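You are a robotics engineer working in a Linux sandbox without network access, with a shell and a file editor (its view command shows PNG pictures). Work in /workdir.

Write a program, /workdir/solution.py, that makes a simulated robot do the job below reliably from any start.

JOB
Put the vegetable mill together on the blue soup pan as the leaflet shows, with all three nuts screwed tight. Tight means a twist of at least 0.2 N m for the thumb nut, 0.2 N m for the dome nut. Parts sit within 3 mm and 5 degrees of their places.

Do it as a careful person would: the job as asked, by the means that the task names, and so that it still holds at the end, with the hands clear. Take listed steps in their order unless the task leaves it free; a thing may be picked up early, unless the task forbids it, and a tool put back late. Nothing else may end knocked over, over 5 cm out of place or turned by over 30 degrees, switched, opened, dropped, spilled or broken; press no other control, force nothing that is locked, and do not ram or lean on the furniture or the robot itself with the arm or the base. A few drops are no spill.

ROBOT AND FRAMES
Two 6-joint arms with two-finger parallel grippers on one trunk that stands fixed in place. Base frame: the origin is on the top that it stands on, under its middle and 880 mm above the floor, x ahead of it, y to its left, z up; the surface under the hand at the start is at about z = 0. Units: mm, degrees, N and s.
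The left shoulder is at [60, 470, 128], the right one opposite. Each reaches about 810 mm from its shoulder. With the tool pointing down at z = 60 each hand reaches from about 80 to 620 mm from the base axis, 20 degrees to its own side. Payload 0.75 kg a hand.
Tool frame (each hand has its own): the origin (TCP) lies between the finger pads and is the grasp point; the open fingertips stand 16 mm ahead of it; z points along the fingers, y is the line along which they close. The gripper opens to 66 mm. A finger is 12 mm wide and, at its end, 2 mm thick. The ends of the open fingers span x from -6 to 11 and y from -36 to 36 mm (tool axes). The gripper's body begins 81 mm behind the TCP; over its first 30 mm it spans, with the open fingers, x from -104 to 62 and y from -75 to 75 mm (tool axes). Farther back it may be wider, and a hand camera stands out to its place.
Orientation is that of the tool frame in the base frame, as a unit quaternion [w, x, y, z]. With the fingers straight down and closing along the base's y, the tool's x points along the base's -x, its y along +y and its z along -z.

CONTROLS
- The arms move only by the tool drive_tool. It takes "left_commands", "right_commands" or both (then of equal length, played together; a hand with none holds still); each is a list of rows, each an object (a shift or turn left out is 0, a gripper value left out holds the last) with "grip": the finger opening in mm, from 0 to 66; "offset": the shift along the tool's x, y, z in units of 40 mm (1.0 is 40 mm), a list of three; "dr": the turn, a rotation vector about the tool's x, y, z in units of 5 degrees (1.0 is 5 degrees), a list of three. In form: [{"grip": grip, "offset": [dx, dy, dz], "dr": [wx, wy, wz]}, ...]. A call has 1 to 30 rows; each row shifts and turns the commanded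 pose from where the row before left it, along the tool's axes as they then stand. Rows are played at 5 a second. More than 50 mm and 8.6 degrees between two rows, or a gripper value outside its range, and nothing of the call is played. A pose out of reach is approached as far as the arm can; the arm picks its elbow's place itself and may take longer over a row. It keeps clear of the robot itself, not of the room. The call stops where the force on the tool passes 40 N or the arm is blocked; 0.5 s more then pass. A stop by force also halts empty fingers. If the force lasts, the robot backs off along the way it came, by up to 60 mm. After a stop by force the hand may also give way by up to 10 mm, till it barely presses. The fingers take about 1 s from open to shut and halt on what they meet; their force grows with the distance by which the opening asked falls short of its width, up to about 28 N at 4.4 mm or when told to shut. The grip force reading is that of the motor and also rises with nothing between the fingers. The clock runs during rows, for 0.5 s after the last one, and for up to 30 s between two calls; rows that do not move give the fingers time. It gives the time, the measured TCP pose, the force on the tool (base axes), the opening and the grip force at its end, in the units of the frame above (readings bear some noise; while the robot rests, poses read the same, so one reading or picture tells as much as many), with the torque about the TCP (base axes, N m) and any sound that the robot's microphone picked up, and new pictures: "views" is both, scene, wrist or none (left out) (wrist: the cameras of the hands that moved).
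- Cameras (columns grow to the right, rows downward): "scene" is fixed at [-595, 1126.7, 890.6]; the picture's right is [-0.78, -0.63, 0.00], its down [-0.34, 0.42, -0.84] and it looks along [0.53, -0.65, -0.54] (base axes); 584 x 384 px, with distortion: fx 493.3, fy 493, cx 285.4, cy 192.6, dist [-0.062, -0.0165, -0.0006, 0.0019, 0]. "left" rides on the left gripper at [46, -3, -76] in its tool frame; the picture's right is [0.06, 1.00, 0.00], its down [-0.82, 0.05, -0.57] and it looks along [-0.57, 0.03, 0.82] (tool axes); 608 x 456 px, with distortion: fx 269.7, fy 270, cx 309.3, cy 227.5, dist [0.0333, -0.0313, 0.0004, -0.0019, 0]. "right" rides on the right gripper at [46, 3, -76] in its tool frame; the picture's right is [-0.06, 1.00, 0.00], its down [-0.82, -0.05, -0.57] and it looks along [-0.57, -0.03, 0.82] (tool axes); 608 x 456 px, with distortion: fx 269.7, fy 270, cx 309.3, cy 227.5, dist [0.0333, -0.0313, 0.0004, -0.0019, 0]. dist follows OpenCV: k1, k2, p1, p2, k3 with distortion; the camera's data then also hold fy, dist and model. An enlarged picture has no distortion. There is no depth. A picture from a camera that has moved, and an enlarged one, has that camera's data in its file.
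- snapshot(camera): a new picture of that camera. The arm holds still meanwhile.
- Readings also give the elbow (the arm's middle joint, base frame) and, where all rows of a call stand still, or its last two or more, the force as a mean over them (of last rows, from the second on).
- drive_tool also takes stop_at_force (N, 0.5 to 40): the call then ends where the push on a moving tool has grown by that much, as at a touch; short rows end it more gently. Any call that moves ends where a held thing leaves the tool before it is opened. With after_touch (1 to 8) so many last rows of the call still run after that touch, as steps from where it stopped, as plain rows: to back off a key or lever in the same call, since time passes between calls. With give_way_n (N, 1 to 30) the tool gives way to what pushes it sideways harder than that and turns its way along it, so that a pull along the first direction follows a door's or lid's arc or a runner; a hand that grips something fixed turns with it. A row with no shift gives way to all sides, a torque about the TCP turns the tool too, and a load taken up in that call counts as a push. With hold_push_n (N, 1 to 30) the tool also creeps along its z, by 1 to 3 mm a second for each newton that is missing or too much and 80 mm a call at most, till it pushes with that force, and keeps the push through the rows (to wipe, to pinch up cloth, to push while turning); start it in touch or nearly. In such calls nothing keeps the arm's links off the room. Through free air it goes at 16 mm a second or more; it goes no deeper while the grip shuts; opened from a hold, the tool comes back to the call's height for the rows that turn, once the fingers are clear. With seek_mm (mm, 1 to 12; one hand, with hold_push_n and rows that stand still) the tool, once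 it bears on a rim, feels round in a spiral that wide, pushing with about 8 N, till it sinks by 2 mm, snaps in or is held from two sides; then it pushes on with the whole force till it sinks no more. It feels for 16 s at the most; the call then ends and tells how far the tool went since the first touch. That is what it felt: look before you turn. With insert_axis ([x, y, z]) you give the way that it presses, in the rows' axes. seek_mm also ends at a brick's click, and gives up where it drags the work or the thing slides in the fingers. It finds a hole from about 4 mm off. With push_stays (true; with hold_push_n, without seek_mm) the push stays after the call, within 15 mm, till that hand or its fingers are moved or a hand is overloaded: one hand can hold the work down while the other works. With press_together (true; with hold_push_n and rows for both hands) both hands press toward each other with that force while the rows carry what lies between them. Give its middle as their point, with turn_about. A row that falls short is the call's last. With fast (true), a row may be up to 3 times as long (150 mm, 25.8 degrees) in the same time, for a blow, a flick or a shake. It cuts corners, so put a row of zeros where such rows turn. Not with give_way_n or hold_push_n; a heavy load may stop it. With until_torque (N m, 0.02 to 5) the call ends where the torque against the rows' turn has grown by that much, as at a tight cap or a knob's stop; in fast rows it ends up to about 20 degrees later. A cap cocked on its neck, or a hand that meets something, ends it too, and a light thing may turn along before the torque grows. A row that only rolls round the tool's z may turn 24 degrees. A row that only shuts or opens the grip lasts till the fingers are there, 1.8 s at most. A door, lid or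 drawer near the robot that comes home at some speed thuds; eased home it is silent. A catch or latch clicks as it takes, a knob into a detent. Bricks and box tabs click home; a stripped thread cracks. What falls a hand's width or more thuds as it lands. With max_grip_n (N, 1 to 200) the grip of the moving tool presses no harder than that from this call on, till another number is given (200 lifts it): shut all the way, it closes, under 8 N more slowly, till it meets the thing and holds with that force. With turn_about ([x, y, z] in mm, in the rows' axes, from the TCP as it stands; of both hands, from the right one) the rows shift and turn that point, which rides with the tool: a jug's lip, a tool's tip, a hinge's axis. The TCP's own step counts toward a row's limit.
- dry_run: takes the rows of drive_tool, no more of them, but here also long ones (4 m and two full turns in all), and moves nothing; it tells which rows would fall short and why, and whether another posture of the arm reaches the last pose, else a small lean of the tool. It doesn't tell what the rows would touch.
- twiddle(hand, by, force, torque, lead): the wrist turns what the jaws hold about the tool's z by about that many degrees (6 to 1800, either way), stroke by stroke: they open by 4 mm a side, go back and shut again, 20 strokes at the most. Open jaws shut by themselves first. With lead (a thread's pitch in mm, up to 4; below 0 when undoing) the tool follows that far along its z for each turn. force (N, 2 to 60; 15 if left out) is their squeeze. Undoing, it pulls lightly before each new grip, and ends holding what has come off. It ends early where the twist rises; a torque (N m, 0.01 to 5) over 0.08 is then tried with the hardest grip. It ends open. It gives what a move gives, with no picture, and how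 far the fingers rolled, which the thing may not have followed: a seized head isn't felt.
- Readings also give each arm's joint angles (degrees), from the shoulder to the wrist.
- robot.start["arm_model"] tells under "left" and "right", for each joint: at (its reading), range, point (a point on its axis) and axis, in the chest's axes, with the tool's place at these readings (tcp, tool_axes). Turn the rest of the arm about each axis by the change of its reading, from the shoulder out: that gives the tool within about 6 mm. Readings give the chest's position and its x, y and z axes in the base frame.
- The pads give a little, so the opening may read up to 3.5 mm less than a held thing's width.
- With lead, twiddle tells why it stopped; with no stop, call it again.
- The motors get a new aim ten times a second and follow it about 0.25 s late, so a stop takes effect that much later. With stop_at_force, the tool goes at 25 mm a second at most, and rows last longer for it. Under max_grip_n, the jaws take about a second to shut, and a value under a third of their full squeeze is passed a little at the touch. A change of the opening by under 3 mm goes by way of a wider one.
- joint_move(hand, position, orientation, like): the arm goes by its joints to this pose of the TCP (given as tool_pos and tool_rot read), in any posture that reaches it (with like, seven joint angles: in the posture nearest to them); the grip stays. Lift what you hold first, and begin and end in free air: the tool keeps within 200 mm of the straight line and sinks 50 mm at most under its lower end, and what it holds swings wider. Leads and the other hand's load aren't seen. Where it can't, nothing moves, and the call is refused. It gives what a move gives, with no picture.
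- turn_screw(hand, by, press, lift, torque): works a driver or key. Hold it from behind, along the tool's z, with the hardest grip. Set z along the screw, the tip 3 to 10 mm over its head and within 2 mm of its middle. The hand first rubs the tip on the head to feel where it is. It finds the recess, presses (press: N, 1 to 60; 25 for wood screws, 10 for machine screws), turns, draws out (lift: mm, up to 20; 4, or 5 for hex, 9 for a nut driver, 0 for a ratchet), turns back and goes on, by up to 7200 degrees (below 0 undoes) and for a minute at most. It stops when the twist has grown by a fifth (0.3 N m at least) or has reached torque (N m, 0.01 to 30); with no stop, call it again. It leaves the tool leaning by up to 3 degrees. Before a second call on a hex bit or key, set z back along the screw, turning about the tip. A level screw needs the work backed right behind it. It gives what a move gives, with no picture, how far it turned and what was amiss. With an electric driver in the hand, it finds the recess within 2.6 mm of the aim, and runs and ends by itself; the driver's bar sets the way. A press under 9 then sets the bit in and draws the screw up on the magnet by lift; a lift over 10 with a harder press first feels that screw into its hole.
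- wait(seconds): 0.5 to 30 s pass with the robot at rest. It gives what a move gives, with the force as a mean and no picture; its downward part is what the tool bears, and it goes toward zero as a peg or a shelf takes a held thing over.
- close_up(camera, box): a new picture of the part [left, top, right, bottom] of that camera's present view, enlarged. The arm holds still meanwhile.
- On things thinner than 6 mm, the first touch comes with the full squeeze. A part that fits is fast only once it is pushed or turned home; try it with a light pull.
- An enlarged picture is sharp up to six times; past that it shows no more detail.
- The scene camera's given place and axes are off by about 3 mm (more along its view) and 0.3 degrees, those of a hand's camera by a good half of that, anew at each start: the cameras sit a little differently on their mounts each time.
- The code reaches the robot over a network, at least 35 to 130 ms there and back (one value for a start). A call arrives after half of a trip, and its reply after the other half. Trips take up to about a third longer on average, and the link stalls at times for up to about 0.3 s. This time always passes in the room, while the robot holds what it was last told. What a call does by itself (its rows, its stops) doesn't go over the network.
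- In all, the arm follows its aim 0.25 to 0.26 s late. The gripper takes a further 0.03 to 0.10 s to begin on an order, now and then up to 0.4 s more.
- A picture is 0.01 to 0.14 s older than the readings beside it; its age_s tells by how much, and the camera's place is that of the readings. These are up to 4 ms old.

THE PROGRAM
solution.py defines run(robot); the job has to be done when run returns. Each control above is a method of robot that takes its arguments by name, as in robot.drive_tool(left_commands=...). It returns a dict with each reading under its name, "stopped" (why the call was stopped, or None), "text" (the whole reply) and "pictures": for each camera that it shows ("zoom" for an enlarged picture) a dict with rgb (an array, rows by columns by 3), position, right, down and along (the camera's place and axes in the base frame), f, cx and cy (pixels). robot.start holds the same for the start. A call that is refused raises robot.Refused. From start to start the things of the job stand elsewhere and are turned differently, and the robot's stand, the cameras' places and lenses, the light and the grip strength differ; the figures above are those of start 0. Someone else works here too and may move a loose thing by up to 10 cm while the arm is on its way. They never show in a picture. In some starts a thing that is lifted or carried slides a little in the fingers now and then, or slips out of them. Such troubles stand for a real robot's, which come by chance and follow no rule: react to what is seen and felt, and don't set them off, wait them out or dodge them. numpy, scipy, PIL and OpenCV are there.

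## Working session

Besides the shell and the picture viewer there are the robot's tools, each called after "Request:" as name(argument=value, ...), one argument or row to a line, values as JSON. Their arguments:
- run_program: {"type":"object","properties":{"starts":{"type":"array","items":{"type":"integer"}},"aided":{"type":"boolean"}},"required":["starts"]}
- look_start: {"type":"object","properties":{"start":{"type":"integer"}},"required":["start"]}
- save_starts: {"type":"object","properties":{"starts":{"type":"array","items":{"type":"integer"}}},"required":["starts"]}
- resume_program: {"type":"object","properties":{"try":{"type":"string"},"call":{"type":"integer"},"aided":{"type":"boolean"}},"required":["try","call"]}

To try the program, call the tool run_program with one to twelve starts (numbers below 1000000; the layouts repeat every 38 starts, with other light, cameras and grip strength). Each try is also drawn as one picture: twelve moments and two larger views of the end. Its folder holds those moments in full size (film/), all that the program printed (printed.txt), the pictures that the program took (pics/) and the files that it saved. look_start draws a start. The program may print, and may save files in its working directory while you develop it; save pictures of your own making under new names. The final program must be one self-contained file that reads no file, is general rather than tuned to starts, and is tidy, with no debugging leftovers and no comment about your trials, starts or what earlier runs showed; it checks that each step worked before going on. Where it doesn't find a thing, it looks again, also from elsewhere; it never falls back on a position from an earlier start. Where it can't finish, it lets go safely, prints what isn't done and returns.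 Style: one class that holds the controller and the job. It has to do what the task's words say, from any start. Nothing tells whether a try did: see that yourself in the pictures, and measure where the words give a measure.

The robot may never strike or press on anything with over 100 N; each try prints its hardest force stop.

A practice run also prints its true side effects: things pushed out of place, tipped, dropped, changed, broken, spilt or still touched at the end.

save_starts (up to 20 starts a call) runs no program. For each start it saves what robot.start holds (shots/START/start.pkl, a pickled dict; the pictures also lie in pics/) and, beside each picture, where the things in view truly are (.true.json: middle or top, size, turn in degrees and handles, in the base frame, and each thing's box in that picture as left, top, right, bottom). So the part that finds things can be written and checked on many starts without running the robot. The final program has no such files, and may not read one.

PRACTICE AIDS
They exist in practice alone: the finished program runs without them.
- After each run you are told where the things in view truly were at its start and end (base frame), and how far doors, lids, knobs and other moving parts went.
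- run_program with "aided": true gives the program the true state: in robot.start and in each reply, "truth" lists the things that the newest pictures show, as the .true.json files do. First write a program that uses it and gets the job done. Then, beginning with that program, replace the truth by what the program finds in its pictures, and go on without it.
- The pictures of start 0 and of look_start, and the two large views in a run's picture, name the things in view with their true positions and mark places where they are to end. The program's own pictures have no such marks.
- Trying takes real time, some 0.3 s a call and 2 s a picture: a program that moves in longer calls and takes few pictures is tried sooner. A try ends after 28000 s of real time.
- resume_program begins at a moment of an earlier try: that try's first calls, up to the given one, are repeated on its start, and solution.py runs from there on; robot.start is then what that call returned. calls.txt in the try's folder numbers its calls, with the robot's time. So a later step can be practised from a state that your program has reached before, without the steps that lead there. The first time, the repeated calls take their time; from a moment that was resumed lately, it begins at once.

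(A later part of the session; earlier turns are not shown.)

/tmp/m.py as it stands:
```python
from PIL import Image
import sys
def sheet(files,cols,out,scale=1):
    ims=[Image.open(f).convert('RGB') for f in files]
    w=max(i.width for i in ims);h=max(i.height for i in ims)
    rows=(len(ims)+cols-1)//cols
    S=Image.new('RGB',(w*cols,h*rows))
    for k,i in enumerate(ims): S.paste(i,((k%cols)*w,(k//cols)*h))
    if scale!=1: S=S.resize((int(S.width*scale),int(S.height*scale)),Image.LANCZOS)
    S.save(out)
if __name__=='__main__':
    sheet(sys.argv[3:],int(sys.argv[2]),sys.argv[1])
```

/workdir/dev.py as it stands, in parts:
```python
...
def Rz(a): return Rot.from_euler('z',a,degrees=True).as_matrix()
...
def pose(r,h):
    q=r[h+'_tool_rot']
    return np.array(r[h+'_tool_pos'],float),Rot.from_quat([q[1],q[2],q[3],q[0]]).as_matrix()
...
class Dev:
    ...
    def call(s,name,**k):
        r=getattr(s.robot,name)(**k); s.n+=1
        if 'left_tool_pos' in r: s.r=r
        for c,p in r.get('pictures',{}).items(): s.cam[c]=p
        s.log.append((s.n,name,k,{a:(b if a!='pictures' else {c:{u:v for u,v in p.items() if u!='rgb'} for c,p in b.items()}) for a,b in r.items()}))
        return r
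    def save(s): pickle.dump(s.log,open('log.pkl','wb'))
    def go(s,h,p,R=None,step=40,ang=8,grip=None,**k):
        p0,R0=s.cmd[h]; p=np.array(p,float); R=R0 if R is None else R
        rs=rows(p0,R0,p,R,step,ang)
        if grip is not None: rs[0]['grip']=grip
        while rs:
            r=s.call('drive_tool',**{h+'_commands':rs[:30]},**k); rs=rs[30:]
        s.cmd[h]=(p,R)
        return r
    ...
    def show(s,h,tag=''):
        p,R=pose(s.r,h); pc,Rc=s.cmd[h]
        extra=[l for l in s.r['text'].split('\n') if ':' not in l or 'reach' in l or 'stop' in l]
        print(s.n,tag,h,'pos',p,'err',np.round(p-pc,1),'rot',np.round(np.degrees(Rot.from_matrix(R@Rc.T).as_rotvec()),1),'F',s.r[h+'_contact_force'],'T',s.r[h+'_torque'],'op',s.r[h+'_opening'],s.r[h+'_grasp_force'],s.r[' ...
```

View /workdir/v/s1.png

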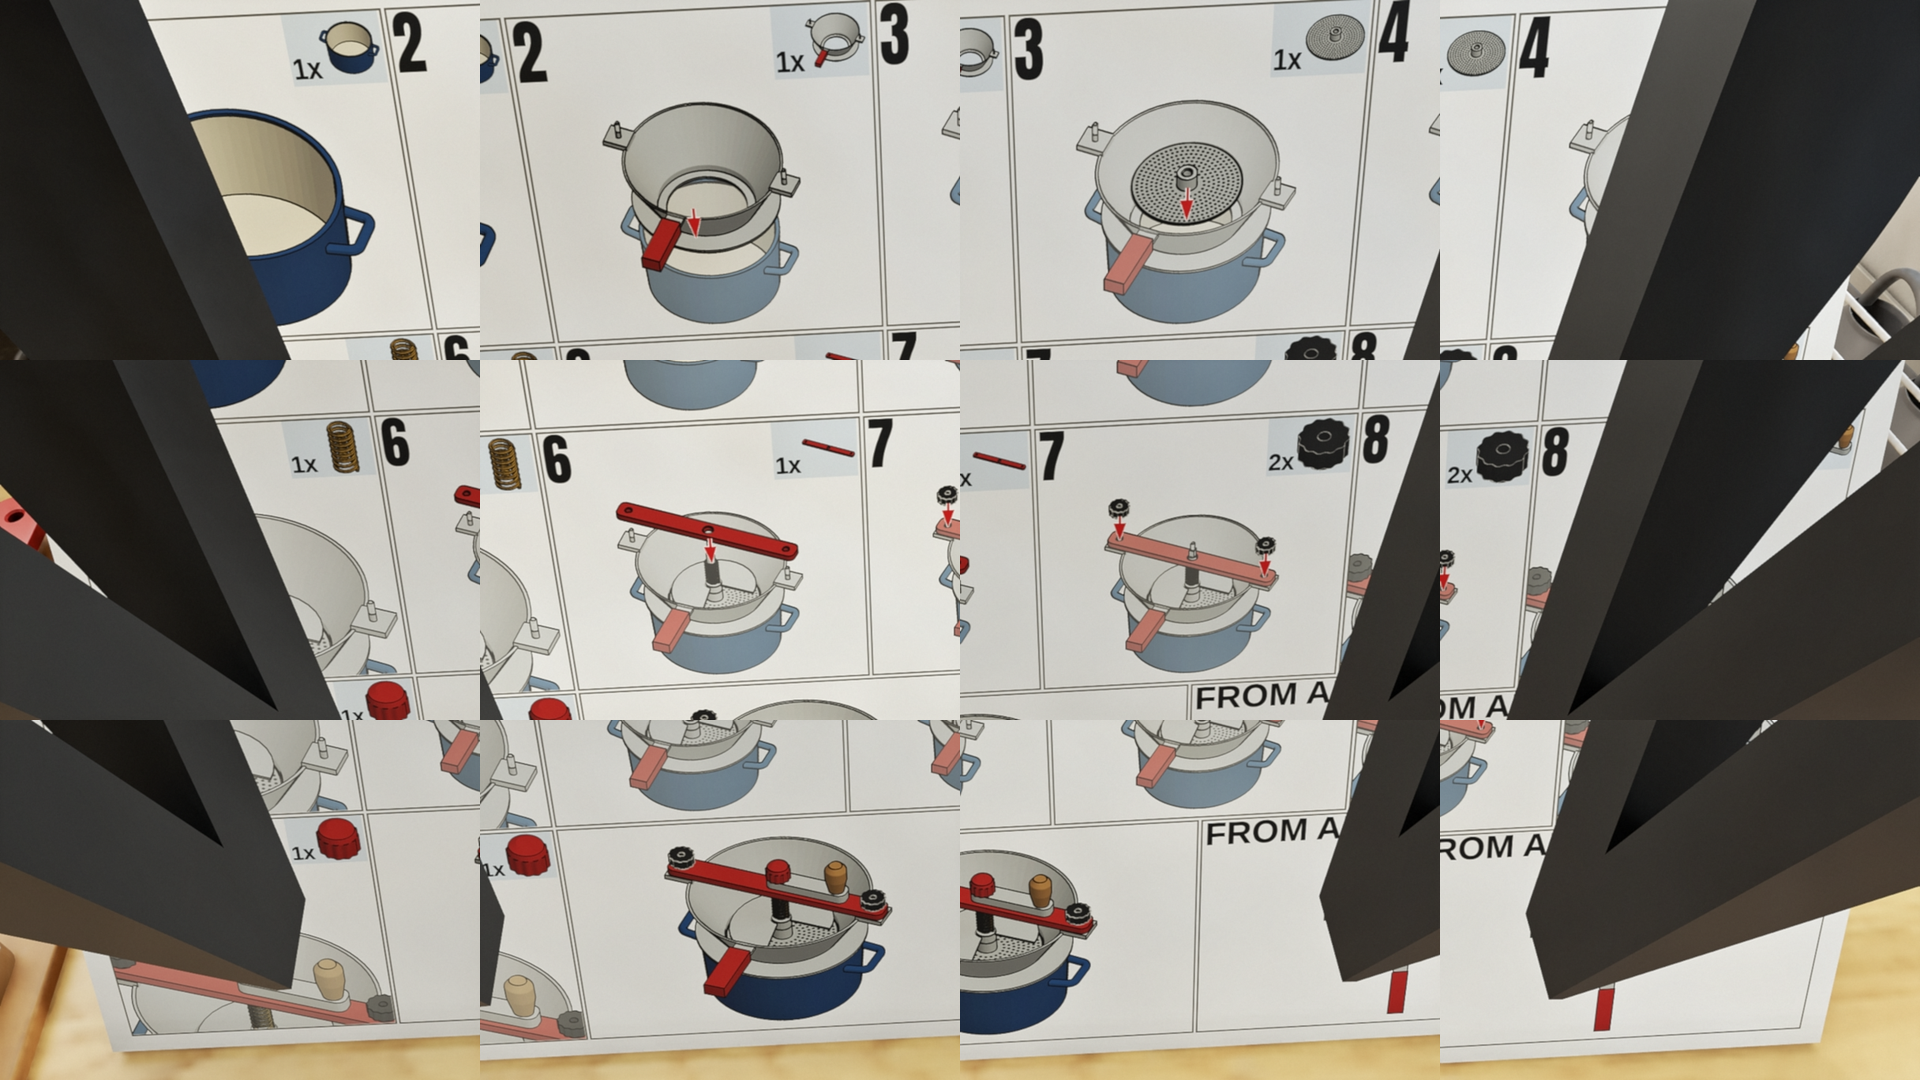

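View /workdir/v/s2.png

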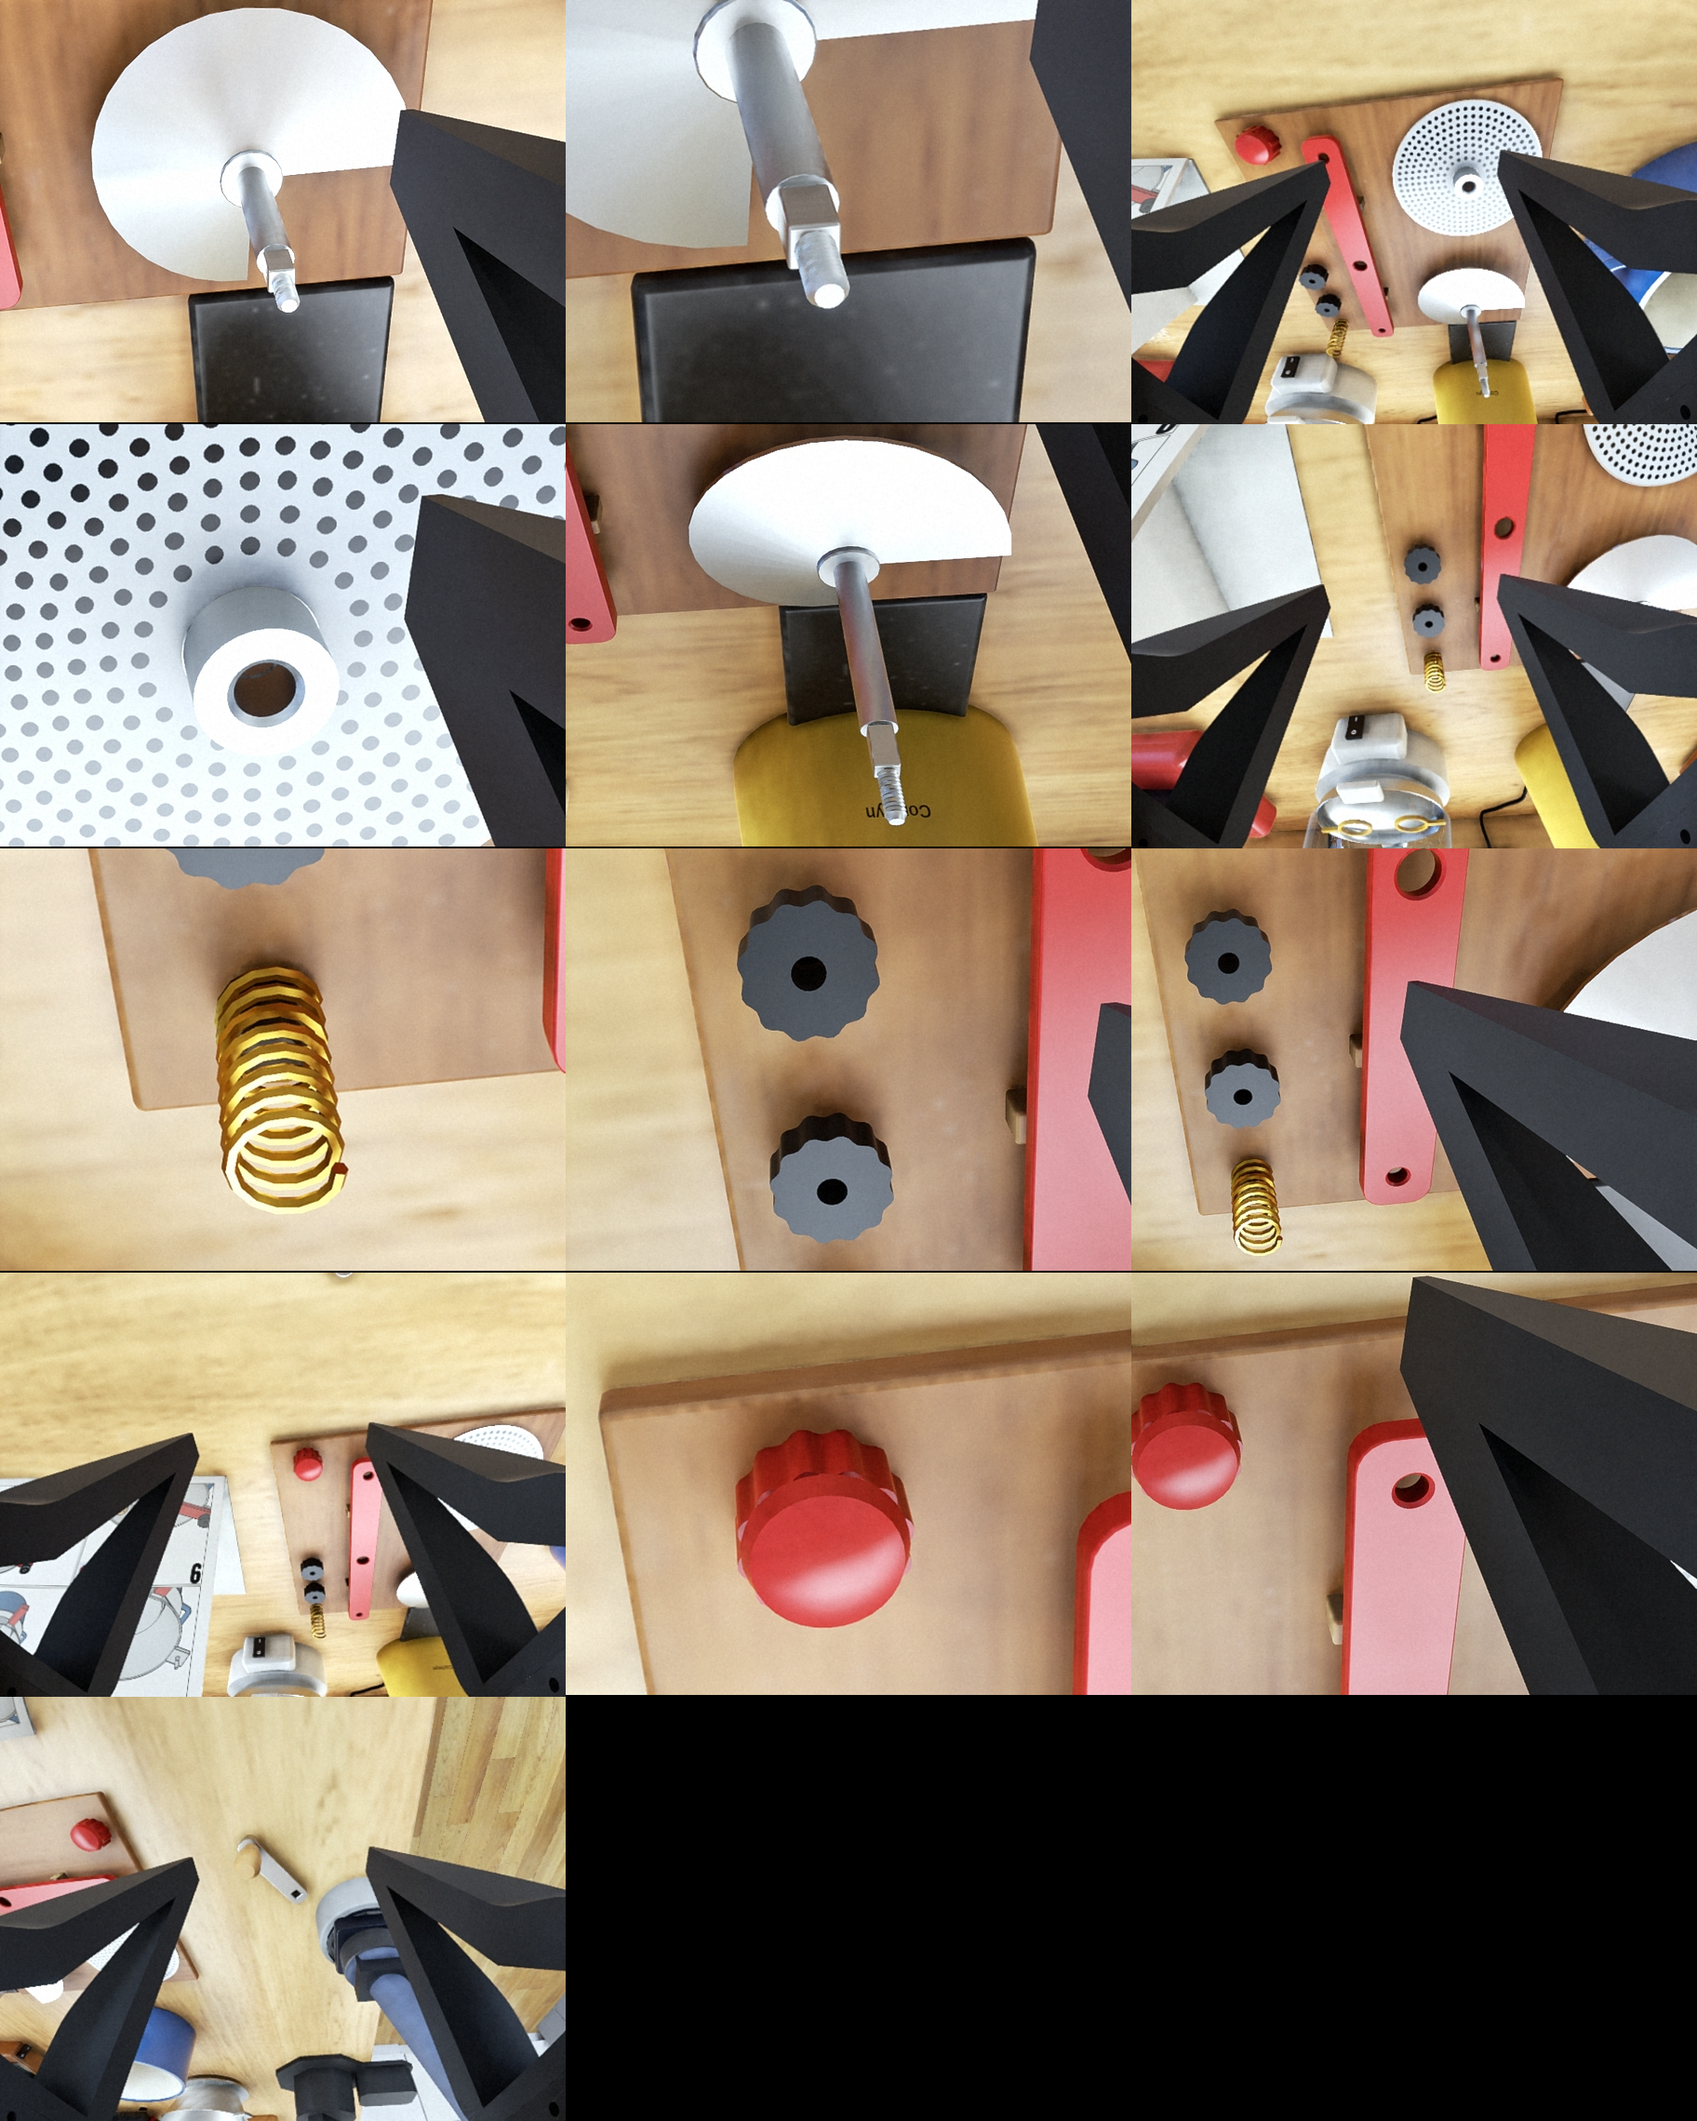

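```bash
cd /workdir; cat > kin.py <<'E'
import numpy as np
from scipy.spatial.transform import Rotation as Rot
# joints: 0 yaw,1 shoulder,2 elbow,3 forearm roll,4 wrist pitch,5 tool roll
L1,L2,L3=305.94,300.0,200.0
def rot(ax,a): return Rot.from_rotvec(np.array(ax,float)*np.radians(a)).as_matrix()
class Kin:
    def __init__(s,m,chest):
        ix=[0,1,3,4,5,6]
        s.at=np.array(m['at'])[ix]; s.pt=np.array(m['point'])[ix]+chest; s.ax=np.array(m['axis'])[ix]
        s.ax/=np.linalg.norm(s.ax,axis=1)[:,None]
        s.rng=np.array(m['range'])[ix]
        s.tcp=np.array(m['tcp'])+chest; s.R=np.array(m['tool_axes']).T
    def fk(s,q,jac=False):
        R=np.eye(3);t=np.zeros(3);A=[];P=[]
        for i in range(6):
            A.append(R@s.ax[i]);P.append(R@s.pt[i]+t)
            Ri=rot(s.ax[i],q[i]-s.at[i]); t=t+R@(s.pt[i]-Ri@s.pt[i]); R=R@Ri
        p=R@s.tcp+t; Rt=R@s.R
        if jac:
            J=np.array([np.r_[np.cross(a,p-o),a] for a,o in zip(A,P)]).T
            return p,Rt,J
        return p,Rt
    def ik(s,p,R,q):
        q=np.array(q,float)
        for _ in range(30):
            p0,R0,J=s.fk(q,True)
            e=np.r_[p-p0,Rot.from_matrix(R@R0.T).as_rotvec()]
            if np.abs(e[:3]).max()<1e-3 and np.abs(e[3:]).max()<1e-5: break
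            d=np.degrees(np.linalg.lstsq(J,e,rcond=None)[0]); q+=d*min(1,15/np.abs(d).max())
        return q
def q6(r,h): return np.array(r[h+'_joint angles'])[[0,1,3,4,5,6]]
E
python3 - <<'E'
import pickle,numpy as np
from kin import *
from dev import *
np.set_printoptions(precision=2,suppress=True,linewidth=150)
s=pickle.load(open('shots/0/start.pkl','rb'))
K=Kin(s['arm_model']['right'],np.array([0,0,128.]))
L=pickle.load(open('runs/007_start0/log.pkl','rb'))
p,R=pose(s,'right'); q=q6(s,'right'); qo=q
for n,name,k,r in L[:34]:
    for row in k['right_commands']:
        p=p+R@np.array(row['offset'])*40; R=R@Rot.from_rotvec(np.radians(np.array(row['dr'])*5)).as_matrix()
    q=K.ik(p,R,q)
    qm=q6(r,'right')
    print(n,'dcmd',(q-qo)[[0,1,2,4,5]],'err',(qm-q),'fkerr',K.fk(qm)[0]-pose(r,'right')[0]); qo=q
E
python3 /tmp/m.py v/s1.png 3 runs/007_start0/pics/04[1-3]*.png  runs/007_start0/pics/060*.png
```

```text
1 dcmd [  4.54  13.03 -20.79   7.18   4.49] err [-0.34 -1.53  1.99 -0.03 -0.68 -0.49] fkerr [ 0.22 -0.03  0.07]
2 dcmd [0. 0. 0. 0. 0.] err [-0.24 -1.33  1.59 -0.13 -0.58 -0.49] fkerr [-0.    0.2   0.09]
3 dcmd [0. 0. 0. 0. 0.] err [-0.24 -1.33  1.49 -0.13 -0.48 -0.49] fkerr [-0.08 -0.11  0.5 ]
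4 dcmd [0. 0. 0. 0. 0.] err [-0.24 -1.23  1.49 -0.13 -0.48 -0.49] fkerr [ 0.03 -0.05 -0.35]
5 dcmd [-0.19  0.37 -0.62  0.26 -0.19] err [-0.04 -1.19  1.31 -0.13 -0.44 -0.3 ] fkerr [-0.08  0.04  0.59]
6 dcmd [-0.19  0.37 -0.64  0.27 -0.19] err [ 0.15 -0.97  1.15 -0.13 -0.31 -0.11] fkerr [-0.27  0.14 -0.3 ]
7 dcmd [-0.19  0.38 -0.66  0.27 -0.19] err [ 0.24 -0.85  0.81 -0.13 -0.08 -0.02] fkerr [-0.34  0.03 -0.45]
8 dcmd [-0.19  0.39 -0.67  0.28 -0.19] err [ 0.23 -0.84  0.68 -0.13 -0.16  0.07] fkerr [ 0.24 -0.22  0.14]
9 dcmd [-0.19  0.4  -0.69  0.29 -0.19] err [ 0.22 -0.64  0.28 -0.13  0.15  0.06] fkerr [-0.13  0.15 -0.02]
10 dcmd [ 0.19 -0.4   0.69 -0.29  0.19] err [ 0.03 -0.24 -0.52 -0.13  0.54 -0.23] fkerr [-0.11  0.23 -0.02]
11 dcmd [ 0.19 -0.39  0.67 -0.28  0.19] err [-0.16  0.15 -1.19 -0.13  0.72 -0.32] fkerr [0.18 0.31 0.18]
12 dcmd [ 0.19 -0.38  0.66 -0.27  0.19] err [-0.05  0.53 -1.55 -0.13  0.89 -0.31] fkerr [-0.3   0.17 -0.42]
13 dcmd [ 0.19 -0.37  0.64 -0.27  0.19] err [-0.04  0.81 -1.49 -0.13  0.86 -0.3 ] fkerr [-0.14 -0.02  0.23]
14 dcmd [ 0.19 -0.37  0.62 -0.26  0.19] err [-0.04  1.17 -1.71 -0.13  0.92 -0.29] fkerr [ 0.06 -0.17  0.02]
15 dcmd [ 0.13  0.55 -0.94  0.39  0.13] err [ 0.04  0.62 -0.77 -0.13  0.53 -0.22] fkerr [-0.08  0.19  0.42]
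16 dcmd [ 0.13  0.57 -0.97  0.41  0.13] err [ 0.01  0.15 -0.29 -0.13  0.32 -0.25] fkerr [ 0.08  0.29 -0.14]
17 dcmd [ 0.13  0.58 -1.01  0.42  0.13] err [-0.12 -0.33 -0.29 -0.13  0.4  -0.28] fkerr [ 0.13 -0.23  0.12]
18 dcmd [ 0.13  0.6  -1.04  0.44  0.13] err [-0.04 -0.54  0.16 -0.13  0.16 -0.3 ] fkerr [-0.34  0.26  0.16]
19 dcmd [ 0.12  0.62 -1.08  0.46  0.13] err [-0.07 -0.46  0.04 -0.13  0.2  -0.23] fkerr [-0.32 -0.05  0.19]
20 dcmd [-0.12 -0.62  1.08 -0.46 -0.13] err [ 0.06  0.16 -0.84 -0.13  0.56 -0.1 ] fkerr [-0.03 -0.08 -0.11]
21 dcmd [-0.13 -0.6   1.04 -0.44 -0.13] err [ 0.18  0.77 -0.99 -0.13  0.6   0.02] fkerr [ 0.17  0.02 -0.52]
22 dcmd [-0.13 -0.58  1.01 -0.42 -0.13] err [ 0.21  1.25 -1.49 -0.13  0.82  0.05] fkerr [-0.07 -0.27  0.45]
23 dcmd [-0.13 -0.57  0.97 -0.41 -0.13] err [ 0.34  1.82 -0.87 -0.13  0.43  0.08] fkerr [-0.18  0.36  0.12]
24 dcmd [-0.13 -0.55  0.94 -0.39 -0.13] err [ 0.36  2.17 -0.91 -0.13  0.52  0.11] fkerr [-0.44  0.23 -0.25]
25 dcmd [ 0.    0.18 -0.71  0.52  0.  ] err [ 0.26  1.99 -0.3  -0.13  0.19  0.01] fkerr [-0.18  0.06 -0.03]
26 dcmd [ 0.    0.19 -0.73  0.53  0.  ] err [ 0.26  1.8   0.02 -0.13  0.16  0.01] fkerr [-0.25  0.04 -0.29]
27 dcmd [ 0.    0.2  -0.75  0.54  0.  ] err [ 0.26  1.6  -0.23 -0.13  0.32  0.01] fkerr [-0.42  0.29 -0.56]
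28 dcmd [ 0.    0.21 -0.77  0.55  0.  ] err [ 0.26  1.38 -0.07 -0.13  0.16  0.  ] fkerr [-0.2   0.36 -0.36]
29 dcmd [ 0.    0.23 -0.79  0.56  0.  ] err [ 0.26  1.16 -0.18 -0.13  0.3   0.  ] fkerr [-0.45  0.13 -0.36]
30 dcmd [-0.   -0.23  0.79 -0.56 -0.  ] err [ 0.26  1.38 -0.97 -0.13  0.66  0.  ] fkerr [-0.37  0.31 -0.47]
31 dcmd [-0.   -0.21  0.77 -0.55 -0.  ] err [ 0.26  1.5  -1.33 -0.13  0.82  0.01] fkerr [-0.44  0.26  0.19]
32 dcmd [-0.   -0.2   0.75 -0.54 -0.  ] err [ 0.16  1.7  -1.08 -0.13  0.66  0.01] fkerr [ 0.2   0.12 -0.52]
33 dcmd [-0.   -0.19  0.73 -0.53 -0.  ] err [ 0.16  1.79 -1.2  -0.13  0.79  0.01] fkerr [ 0.28 -0.42  0.33]
34 dcmd [-0.   -0.18  0.71 -0.52 -0.  ] err [ 0.16  1.97 -1.11 -0.13  0.72  0.01] fkerr [ 0.28 -0.31 -0.11]
```

View /workdir/v/s1.png

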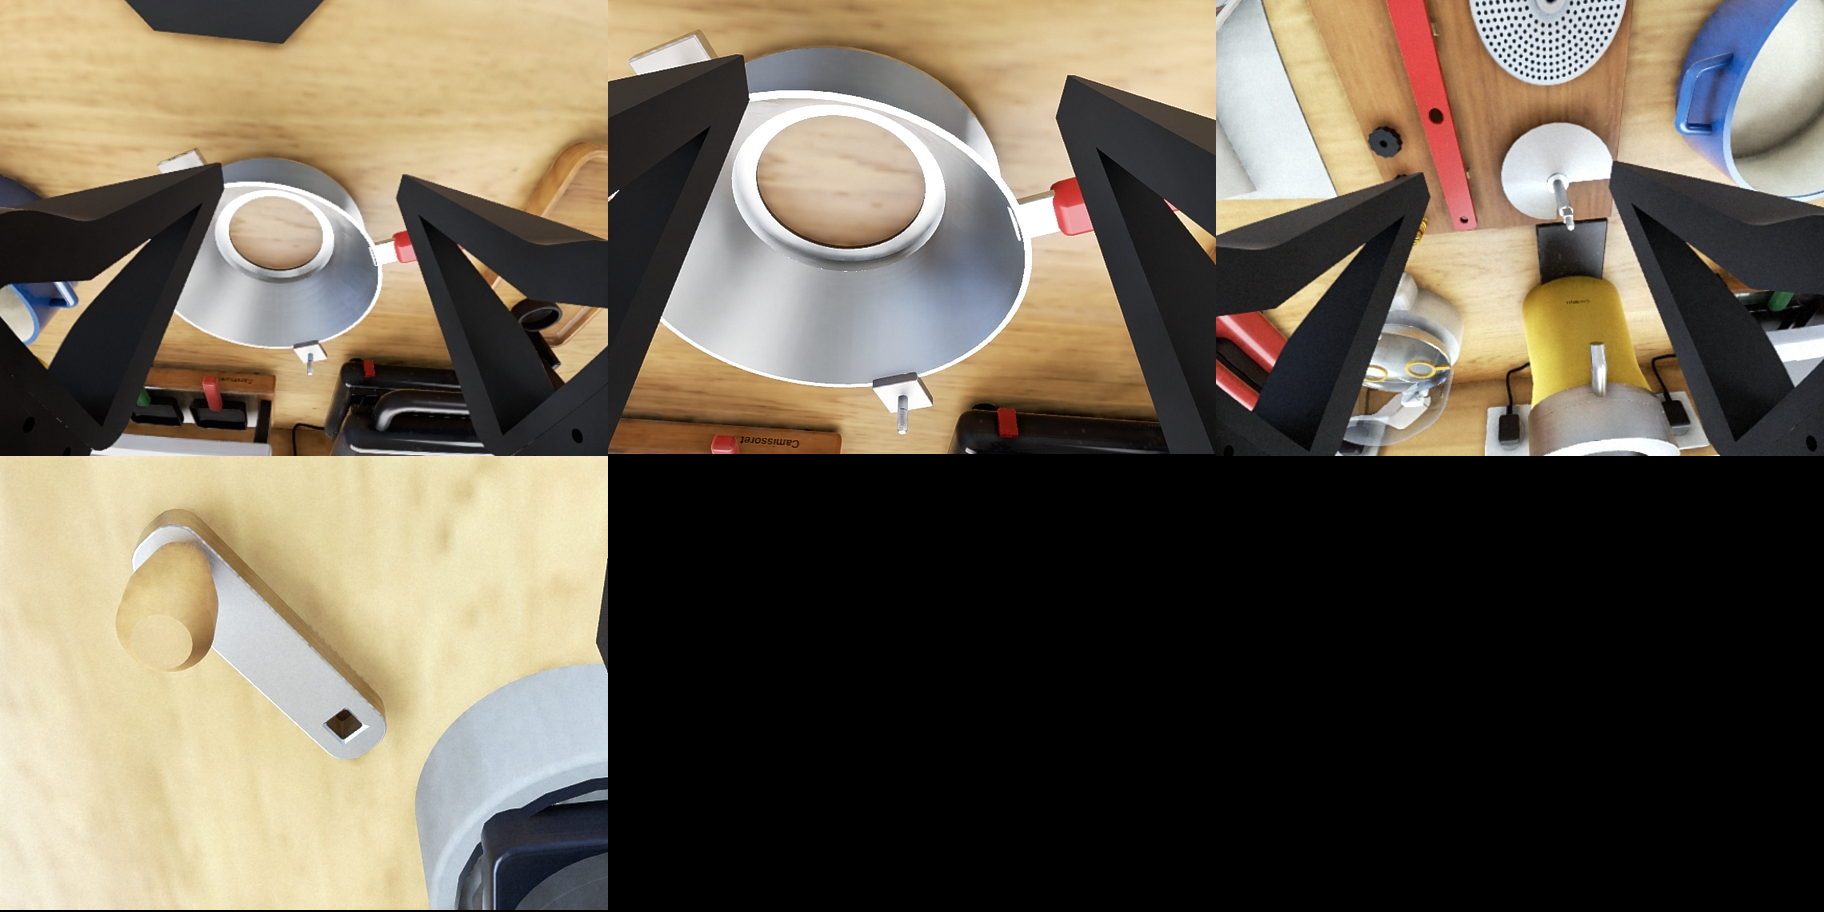

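```bash
cd /workdir; cat > solution.py <<'E'
import sys; sys.path.insert(0,'/workdir')
from dev import *
from kin import *
def run(robot):
    d=Dev(robot)
    out=[]
    for h,sg in (('left',1),('right',-1)):
        K=Kin(robot.start['arm_model'][h],np.array([0,0,128.]))
        for P in ([300,sg*200,300],[150,sg*130,170] if h=='left' else [150,-170,120]):
            d.go(h,[d.cmd[h][0][0],d.cmd[h][0][1],300],D)
            d.go(h,[P[0],P[1],300],D); d.go(h,P,D)
            q0=K.ik(np.array(P,float),D,q6(d.r,h))
            for t in list(np.arange(0,4.01,.5))+list(np.arange(3.5,-4.01,-.5))+list(np.arange(-3.5,.01,.5)):
                q=q0+t*np.array([.5,1,1,1,1,1])
                p,R=K.fk(q)
                d.go(h,p,R)
                out.append((h,q,q6(d.r,h),np.r_[d.r[h+'_contact_force'],d.r[h+'_torque']],K.fk(q6(d.r,h),True)[2]))
            d.show(h)
    pickle.dump(out,open('out.pkl','wb'))
    d.save()
E
```

```text
(no output)
```

Request:
run_program(
  starts=[0,7],
  aided=true,
)

```text
start 0: the program ran to its end; ended at 120 s after 144 calls; force stops 0; side effects: none; picture: runs/008_start0/film.png
truly, at the start (base frame, mm): enamel soup pan middle [360.0, 220.0, 43.0], turned -90.0 degrees; mill bowl middle [313.0, 549.0, 47.0], turned -154.0 degrees; sieve disc middle [288.0, 20.0, 18.0], turned 90.0 degrees; mill paddle middle [432.0, 20.0, 62.0], turned 90.0 degrees; mill spring middle [475.0, -138.0, 29.0], turned 90.0 degrees; cross bar middle [360.0, -83.0, 25.0], turned 0.0 degrees; mill crank middle [88.0, -71.0, 25.0], turned -55.0 degrees; thumb nut middle [428.0, -138.0, 17.0], turned 90.0 degrees; thumb nut middle [380.0, -138.0, 17.0], turned 90.0 degrees; dome nut middle [242.0, -132.0, 19.0], turned -36.0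 degrees; mill parts board middle [360.0, -38.0, 13.0], turned -90.0 degrees; switch middle [552.0, -232.0, 22.0], turned to -7.0 degrees (shut -7.0, open 7.0); vegetable mill leaflet middle [322.0, -421.0, 133.0], turned -96.0 degrees; lid middle [669.0, -220.0, 120.0], turned to -0.0 degrees (shut 0.0, open 88.0); switch middle [614.0, 242.0, 20.0], turned to -7.0 degrees (shut -7.0, open 7.0); reamer middle [670.0, 40.0, 171.0], turned to 0.0 degrees (shut 0.0, open 90.0)
truly, at the end (base frame, mm): enamel soup pan middle [360.0, 220.0, 43.0], turned -90.0 degrees; mill bowl middle [313.0, 549.0, 47.0], turned -154.0 degrees; sieve disc middle [288.0, 20.0, 18.0], turned 90.0 degrees; mill paddle middle [432.0, 20.0, 62.0], turned 90.0 degrees; mill spring middle [475.0, -138.0, 29.0], turned 90.0 degrees; cross bar middle [360.0, -83.0, 25.0], turned 0.0 degrees; mill crank middle [88.0, -71.0, 25.0], turned -55.0 degrees; thumb nut middle [428.0, -138.0, 17.0], turned 90.0 degrees; thumb nut middle [380.0, -138.0, 17.0], turned 90.0 degrees; dome nut middle [242.0, -132.0, 19.0], turned -36.0 degrees; mill parts board middle [360.0, -38.0, 13.0], turned -90.0 degrees; vegetable mill leaflet middle [322.0, -421.0, 133.0], turned -96.0 degrees; third upper bench drawer from the left middle [163.0, 33.0, -126.0], slid to 0.0 (shut 0.0, open 405.0); fourth upper bench drawer from the left middle [163.0, -401.0, -126.0], slid to 0.0 (shut 0.0, open 405.0); switch middle [552.0, -232.0, 22.0], turned to -7.0 degrees (shut -7.0, open 7.0); third lower bench drawer from the left middle [162.0, 33.0, -261.0], slid to -0.0 (shut 0.0, open 405.0)
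truly, parts that move: switch turns from -7 (shut) to 7 (open) degrees: -7 at the start, -7 to -7 on the way, -7 at the end; lid turns from 0 (shut) to 88 (open) degrees: -0 at the start, -0 to -0 on the way, -0 at the end; switch turns from -7 (shut) to 7 (open) degrees: -7 at the start, -7 to -7 on the way, -7 at the end; reamer turns from 0 (shut) to 90 (open) degrees: 0 at the start, 0 to 0 on the way, 0 at the end; switch turns from -7 (shut) to 7 (open) degrees: -7 at the start, -7 to -7 on the way, -7 at the end; third upper bench drawer from the left slides from 0 (shut) to 405 (open) mm: 0 at the start, 0 to 0 on the way, 0 at the end; third lower bench drawer from the left slides from 0 (shut) to 405 (open) mm: -0 at the start, -0 to -0 on the way, -0 at the end; fourth upper bench drawer from the left slides from 0 (shut) to 405 (open) mm: 0 at the start, 0 to 0 on the way, 0 at the end
36  left pos [300.3 201.6 306.6] err [0.3 1.6 6.6] rot [-1.  -0.9  0.1] F [-0.2, 0.7, 1.6] T [-0.18, -0.18, 0.01] op 66.0 0.0 
72  left pos [151.6 128.  176.2] err [ 1.6 -2.   6.2] rot [-1.1 -1.   0.2] F [0.7, -0.5, 2.7] T [-0.16, -0.02, -0.02] op 66.0 0.1 
108  right pos [ 299.9 -202.3  308. ] err [-0.1 -2.3  8. ] rot [ 1.1 -1.1 -0. ] F [0.0, -0.9, 1.4] T [0.09, -0.11, -0.01] op 66.0 0.1 
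144  right pos [ 153.1 -166.8  126.4] err [3.1 3.2 6.4] rot [ 1.4 -1.1 -0.2] F [1.1, 0.8, 2.6] T [0.12, -0.08, 0.01] op 66.0 0.1

start 7: the program ran to its end; ended at 115 s after 144 calls; force stops 0; side effects: none; picture: runs/008_start7/film.png
truly, at the start (base frame, mm): enamel soup pan middle [360.0, 170.0, 43.0], turned -90.0 degrees; mill bowl middle [354.0, 468.0, 47.0], turned 169.0 degrees; sieve disc middle [288.0, -30.0, 18.0], turned 90.0 degrees; mill paddle middle [432.0, -30.0, 62.0], turned 90.0 degrees; mill spring middle [475.0, -188.0, 29.0], turned 90.0 degrees; cross bar middle [360.0, -133.0, 25.0], turned 0.0 degrees; mill crank middle [64.0, -94.0, 25.0], turned 80.0 degrees; thumb nut middle [428.0, -188.0, 17.0], turned 90.0 degrees; thumb nut middle [355.0, -183.0, 17.0], turned -152.0 degrees; dome nut middle [231.0, -190.0, 19.0], turned -162.0 degrees; mill parts board middle [360.0, -88.0, 13.0], turned -90.0 degrees; switch middle [552.0, -282.0, 22.0], turned to -7.0 degrees (shut -7.0, open 7.0); vegetable mill leaflet middle [331.0, -454.0, 133.0], turned -93.0 degrees; reamer middle [670.0, -10.0, 171.0], turned to 0.0 degrees (shut 0.0, open 90.0); lid middle [669.0, -270.0, 120.0], turned to -0.0 degrees (shut 0.0, open 88.0); citrus press middle [641.0, -10.0, 108.0], turned -90.0 degrees
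truly, at the end (base frame, mm): enamel soup pan middle [360.0, 170.0, 43.0], turned -90.0 degrees; mill bowl middle [354.0, 468.0, 47.0], turned 169.0 degrees; sieve disc middle [288.0, -30.0, 18.0], turned 90.0 degrees; mill paddle middle [432.0, -30.0, 62.0], turned 90.0 degrees; mill spring middle [475.0, -188.0, 29.0], turned 90.0 degrees; cross bar middle [360.0, -133.0, 25.0], turned 0.0 degrees; mill crank middle [64.0, -94.0, 25.0], turned 80.0 degrees; thumb nut middle [428.0, -188.0, 17.0], turned 90.0 degrees; thumb nut middle [355.0, -183.0, 17.0], turned -152.0 degrees; dome nut middle [231.0, -190.0, 19.0], turned -162.0 degrees; mill parts board middle [360.0, -88.0, 13.0], turned -90.0 degrees; third upper bench drawer from the left middle [163.0, -17.0, -126.0], slid to 0.0 (shut 0.0, open 405.0); vegetable mill leaflet middle [331.0, -454.0, 133.0], turned -93.0 degrees; fourth upper bench drawer from the left middle [163.0, -451.0, -126.0], slid to 0.0 (shut 0.0, open 405.0); second upper bench drawer from the left middle [163.0, 417.0, -126.0], slid to 0.0 (shut 0.0, open 405.0); third lower bench drawer from the left middle [162.0, -17.0, -261.0], slid to -0.0 (shut 0.0, open 405.0)
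truly, parts that move: switch turns from -7 (shut) to 7 (open) degrees: -7 at the start, -7 to -7 on the way, -7 at the end; reamer turns from 0 (shut) to 90 (open) degrees: 0 at the start, 0 to 0 on the way, 0 at the end; lid turns from 0 (shut) to 88 (open) degrees: -0 at the start, -0 to -0 on the way, -0 at the end; third upper bench drawer from the left slides from 0 (shut) to 405 (open) mm: 0 at the start, 0 to 0 on the way, 0 at the end; second upper bench drawer from the left slides from 0 (shut) to 405 (open) mm: 0 at the start, 0 to 0 on the way, 0 at the end; fourth upper bench drawer from the left slides from 0 (shut) to 405 (open) mm: 0 at the start, 0 to 0 on the way, 0 at the end; third lower bench drawer from the left slides from 0 (shut) to 405 (open) mm: -0 at the start, -0 to -0 on the way, -0 at the end
36  left pos [300.3 202.5 307.5] err [0.3 2.5 7.5] rot [-1.3 -1.1 -0.1] F [1.6, -0.9, 3.6] T [-0.08, -0.16, -0.03] op 65.9 0.1 
72  left pos [151.8 128.9 178.4] err [ 1.8 -1.1  8.4] rot [-1.6 -0.7  0.1] F [0.6, -1.4, 2.2] T [-0.18, -0.11, 0.0] op 65.9 0.1 
108  right pos [ 300.  -200.7  306.7] err [ 0.  -0.7  6.7] rot [ 0.9 -1.3 -0.1] F [-0.7, 0.8, 3.2] T [-0.05, -0.06, -0.04] op 65.9 0.1 
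144  right pos [ 153.5 -167.3  126.3] err [3.5 2.7 6.3] rot [ 1.3 -1.  -0. ] F [0.9, 0.0, 1.9] T [0.08, -0.08, 0.07] op 65.9 0.0
```

```bash
cd /workdir; python3 -c "import matplotlib; print(matplotlib.__version__)"; python3 - <<'E'
import pickle,numpy as np
np.set_printoptions(precision=2,suppress=True,linewidth=150)
for f in ['runs/008_start0','runs/008_start7']:
    O=pickle.load(open(f+'/out.pkl','rb'))
    for b in range(4):
        o=O[b*33:(b+1)*33]
        e=np.array([x[2]-x[1] for x in o]); tau=np.array([x[4].T@np.r_[x[3][:3]/1000,x[3][3:]] for x in o])
        k=[np.polyfit(np.radians(e[:,j]),tau[:,j],1) for j in range(6)]
        print(o[0][0],'q',o[0][1],'\n  K',np.array(k)[:,0],'zero at',-np.degrees(np.array(k)[:,1]/np.array(k)[:,0]))
        print('  up',e[5:9].mean(0),'down',e[17:25].mean(0),'sd',e[17:25].std(0))
        if b==0 and f[-1]=='0': print(e[8:].T)
E
```

```text
left q [ 48.35   2.12  73.58   0.03 104.34  48.31] 
  K [ 27.88  59.72 101.75  21.73  66.67  -0.1 ] zero at [-0.11  0.03 -0.02 -0.05  0.27 -2.32]
  up [-0.07 -0.69 -0.78 -0.23  0.01 -0.09] down [0.08 1.11 0.67 0.22 0.25 0.2 ] sd [0.08 0.13 0.18 0.12 0.15 0.15]
[[-0.25  0.    0.05  0.1   0.15  0.1   0.35  0.2   0.15  0.2   0.05  0.1   0.15  0.    0.05  0.1  -0.05 -0.2  -0.25 -0.2  -0.45 -0.2  -0.15 -0.1
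  -0.15]
 [-0.92 -0.42  0.08  0.58  1.08  1.18  1.38  1.28  1.18  1.08  1.28  1.08  0.98  1.18  1.28  1.08  0.88  0.38 -0.12 -0.62 -0.92 -0.82 -0.52 -0.72
  -0.82]
 [-0.48  0.12  0.42  0.52  0.52  0.52  0.42  0.52  0.62  0.72  0.52  0.72  1.02  0.52  0.42  0.62  0.82  0.32 -0.18 -0.38 -0.38 -0.58 -0.68 -0.48
  -0.28]
 [-0.23  0.27  0.27  0.17  0.17  0.37 -0.03  0.07  0.27  0.07  0.27  0.17  0.07  0.47  0.27  0.17  0.27 -0.13 -0.03 -0.13  0.17 -0.03 -0.13 -0.23
  -0.03]
 [-0.24  0.36  0.56  0.46  0.46  0.36  0.26  0.26  0.26  0.16  0.36  0.16 -0.04  0.36  0.26  0.46  0.26 -0.14 -0.14 -0.24 -0.04 -0.14  0.06 -0.24
  -0.24]
 [-0.11 -0.21 -0.01  0.19  0.29  0.39  0.19  0.19  0.29  0.39  0.29 -0.11  0.19  0.09  0.19  0.29  0.29 -0.11 -0.21 -0.21 -0.31 -0.31 -0.31 -0.41
  -0.11]]
left q [ 75.15  -0.39 101.67   0.05  78.74  75.1 ] 
  K [ 10.2   76.52 127.64  20.36  32.24   2.81] zero at [ 0.27  0.15  0.01 -0.41  0.35  0.56]
  up [ 0.02 -0.76 -0.49 -0.55 -0.24  0.2 ] down [ 0.39  1.24  0.41 -0.22  0.54  0.4 ] sd [0.17 0.1  0.14 0.1  0.16 0.22]
right q [ 48.36   2.12  73.58   0.03 104.33  48.32] 
  K [ 20.64  62.25 105.39  22.22  12.09  -0.03] zero at [ 0.03 -0.17  0.21  0.07  1.51  5.71]
  up [-0.09 -0.97 -0.51 -0.18 -0.23 -0.04] down [0.   0.81 0.81 0.23 0.1  0.17] sd [0.12 0.15 0.15 0.13 0.07 0.21]
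right q [ 73.29  -4.66 116.61   0.04  68.06  73.22] 
  K [ 18.81  65.78 126.42  25.85  46.24   1.8 ] zero at [ 0.09 -0.17  0.24 -0.57 -0.09  0.26]
  up [-0.04 -1.11 -0.39 -0.57 -0.29  0.2 ] down [ 0.28  1.09  0.73 -0.4  -0.09  0.55] sd [0.12 0.11 0.19 0.21 0.15 0.23]
left q [ 48.35   2.12  73.57   0.03 104.34  48.32] 
  K [ 38.1   67.88 131.47  22.89  87.95   0.54] zero at [-0.36  0.1   0.17  0.28  0.1  -0.55]
  up [-0.43 -0.77 -0.6   0.02 -0.27 -0.29] down [-0.22  1.04  0.63  0.55  0.21 -0.08] sd [0.11 0.09 0.22 0.18 0.13 0.12]
left q [ 75.16  -0.39 101.67   0.04  78.73  75.1 ] 
  K [ 31.68  62.32 156.64  27.81  46.06   3.64] zero at [ 0.13 -0.21  0.13 -0.32  0.09  0.14]
  up [ 0.04 -1.03 -0.27 -0.49 -0.38  0.02] down [ 0.25  1.02  0.62 -0.19  0.2   0.27] sd [0.12 0.1  0.15 0.09 0.18 0.18]
right q [ 48.36   2.12  73.58   0.04 104.32  48.33] 
  K [ 32.41  61.14 138.14  26.13  58.13   0.39] zero at [ 0.08  0.05  0.07  0.1   0.31 -0.78]
  up [ 0.01 -0.77 -0.48 -0.14 -0.2  -0.05] down [0.08 1.08 0.42 0.24 0.32 0.21] sd [0.08 0.17 0.18 0.16 0.15 0.19]
right q [ 73.29  -4.65 116.61   0.05  68.05  73.22] 
  K [ 33.2   74.59 132.62  33.85  35.26   7.03] zero at [ 0.18  0.03 -0.01 -0.47  0.17  0.4 ]
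  up [-0.01 -0.65 -0.48 -0.55 -0.4   0.15] down [ 0.29  0.97  0.48 -0.36  0.29  0.64] sd [0.11 0.12 0.11 0.14 0.1  0.17]Traceback (most recent call last):
  File "<string>", line 1, in <module>
    import matplotlib; print(matplotlib.__version__)
    ^^^^^^^^^^^^^^^^^
ModuleNotFoundError: No module named 'matplotlib'
```

```bash
cd /workdir; cat > solution.py <<'E'
import sys; sys.path.insert(0,'/workdir')
from dev import *
from kin import *
def quat(R):
    q=Rot.from_matrix(R).as_quat(); return [float(q[3]),float(q[0]),float(q[1]),float(q[2])]
def run(robot):
    d=Dev(robot)
    rng=np.random.default_rng(1)
    h='left'
    r=d.call('joint_move',hand=h,position=[300,200,260],orientation=quat(D)); d.cmd[h]=(np.array([300,200,260.]),D); d.show(h); print(r['clock'])
    r=d.call('joint_move',hand=h,position=[300,200,258],orientation=quat(D)); d.cmd[h]=(np.array([300,200,258.]),D); d.show(h); print(r['clock'])
    r=d.call('dry_run',right_commands=[{'offset':[6.5,1,0]},{'offset':[0,0,5]},{'offset':[0,1,0]}]); print(r['text'], r.keys())
    d.go('right',[300,-150,340],D); d.go('right',[250,-380,340],D)
    for P,yaw in [([300,200,200],0),([300,200,200],-45),([300,250,200],-90),([330,300,200],-135),([330,200,200],45),([330,120,200],90),
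                  ([250,100,160],-20),([250,100,160],-70),([200,50,150],0),([180,0,150],20),([300,50,170],-45),([300,20,150],-10),([230,220,180],0),([230,220,280],0),
                  ([280,380,200],-60),([280,420,200],80),([250,520,200],0),([330,450,170],90),([400,330,200],-110),([300,640,200],-90),([260,500,170],30),([330,540,150],0),([330,540,150],-60),([330,540,150],60)]:
        d.go(h,P,Rz(yaw)@D,views='wrist')
    d.go(h,[250,500,300],D)
    h='right'
    d.go(h,[300,-100,330],D)
    for P,yaw in [([300,-100,200],0),([300,-100,200],45),([330,-100,170],90),([250,-80,150],20),([200,-50,150],0),([200,-50,150],50),([150,-120,150],30),([270,10,150],10),([250,0,170],70),([380,-90,170],60),([400,-100,170],120),([280,-110,110],0),([280,-110,110],60),([200,-200,200],45),([200,-200,300],45)]:
        d.go(h,P,Rz(yaw)@D,views='wrist')
    print([ (l[0],l[3]['text']) for l in d.log if 'reach' in l[3]['text'] and l[1]!='dry_run'])
    d.save()
E
cat >> dev.py <<'E'
E
python3 - <<'E'
s=open('/workdir/dev.py').read()
s=s.replace("s.log.append((s.n,name,k,{a:(b if a!='pictures' else {c:{u:v for u,v in p.items() if u!='rgb'} for c,p in b.items()}) for a,b in r.items()}))","s.log.append((s.n,name,k,r))")
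open('/workdir/dev.py','w').write(s)
E
```

```text
(no output)
```

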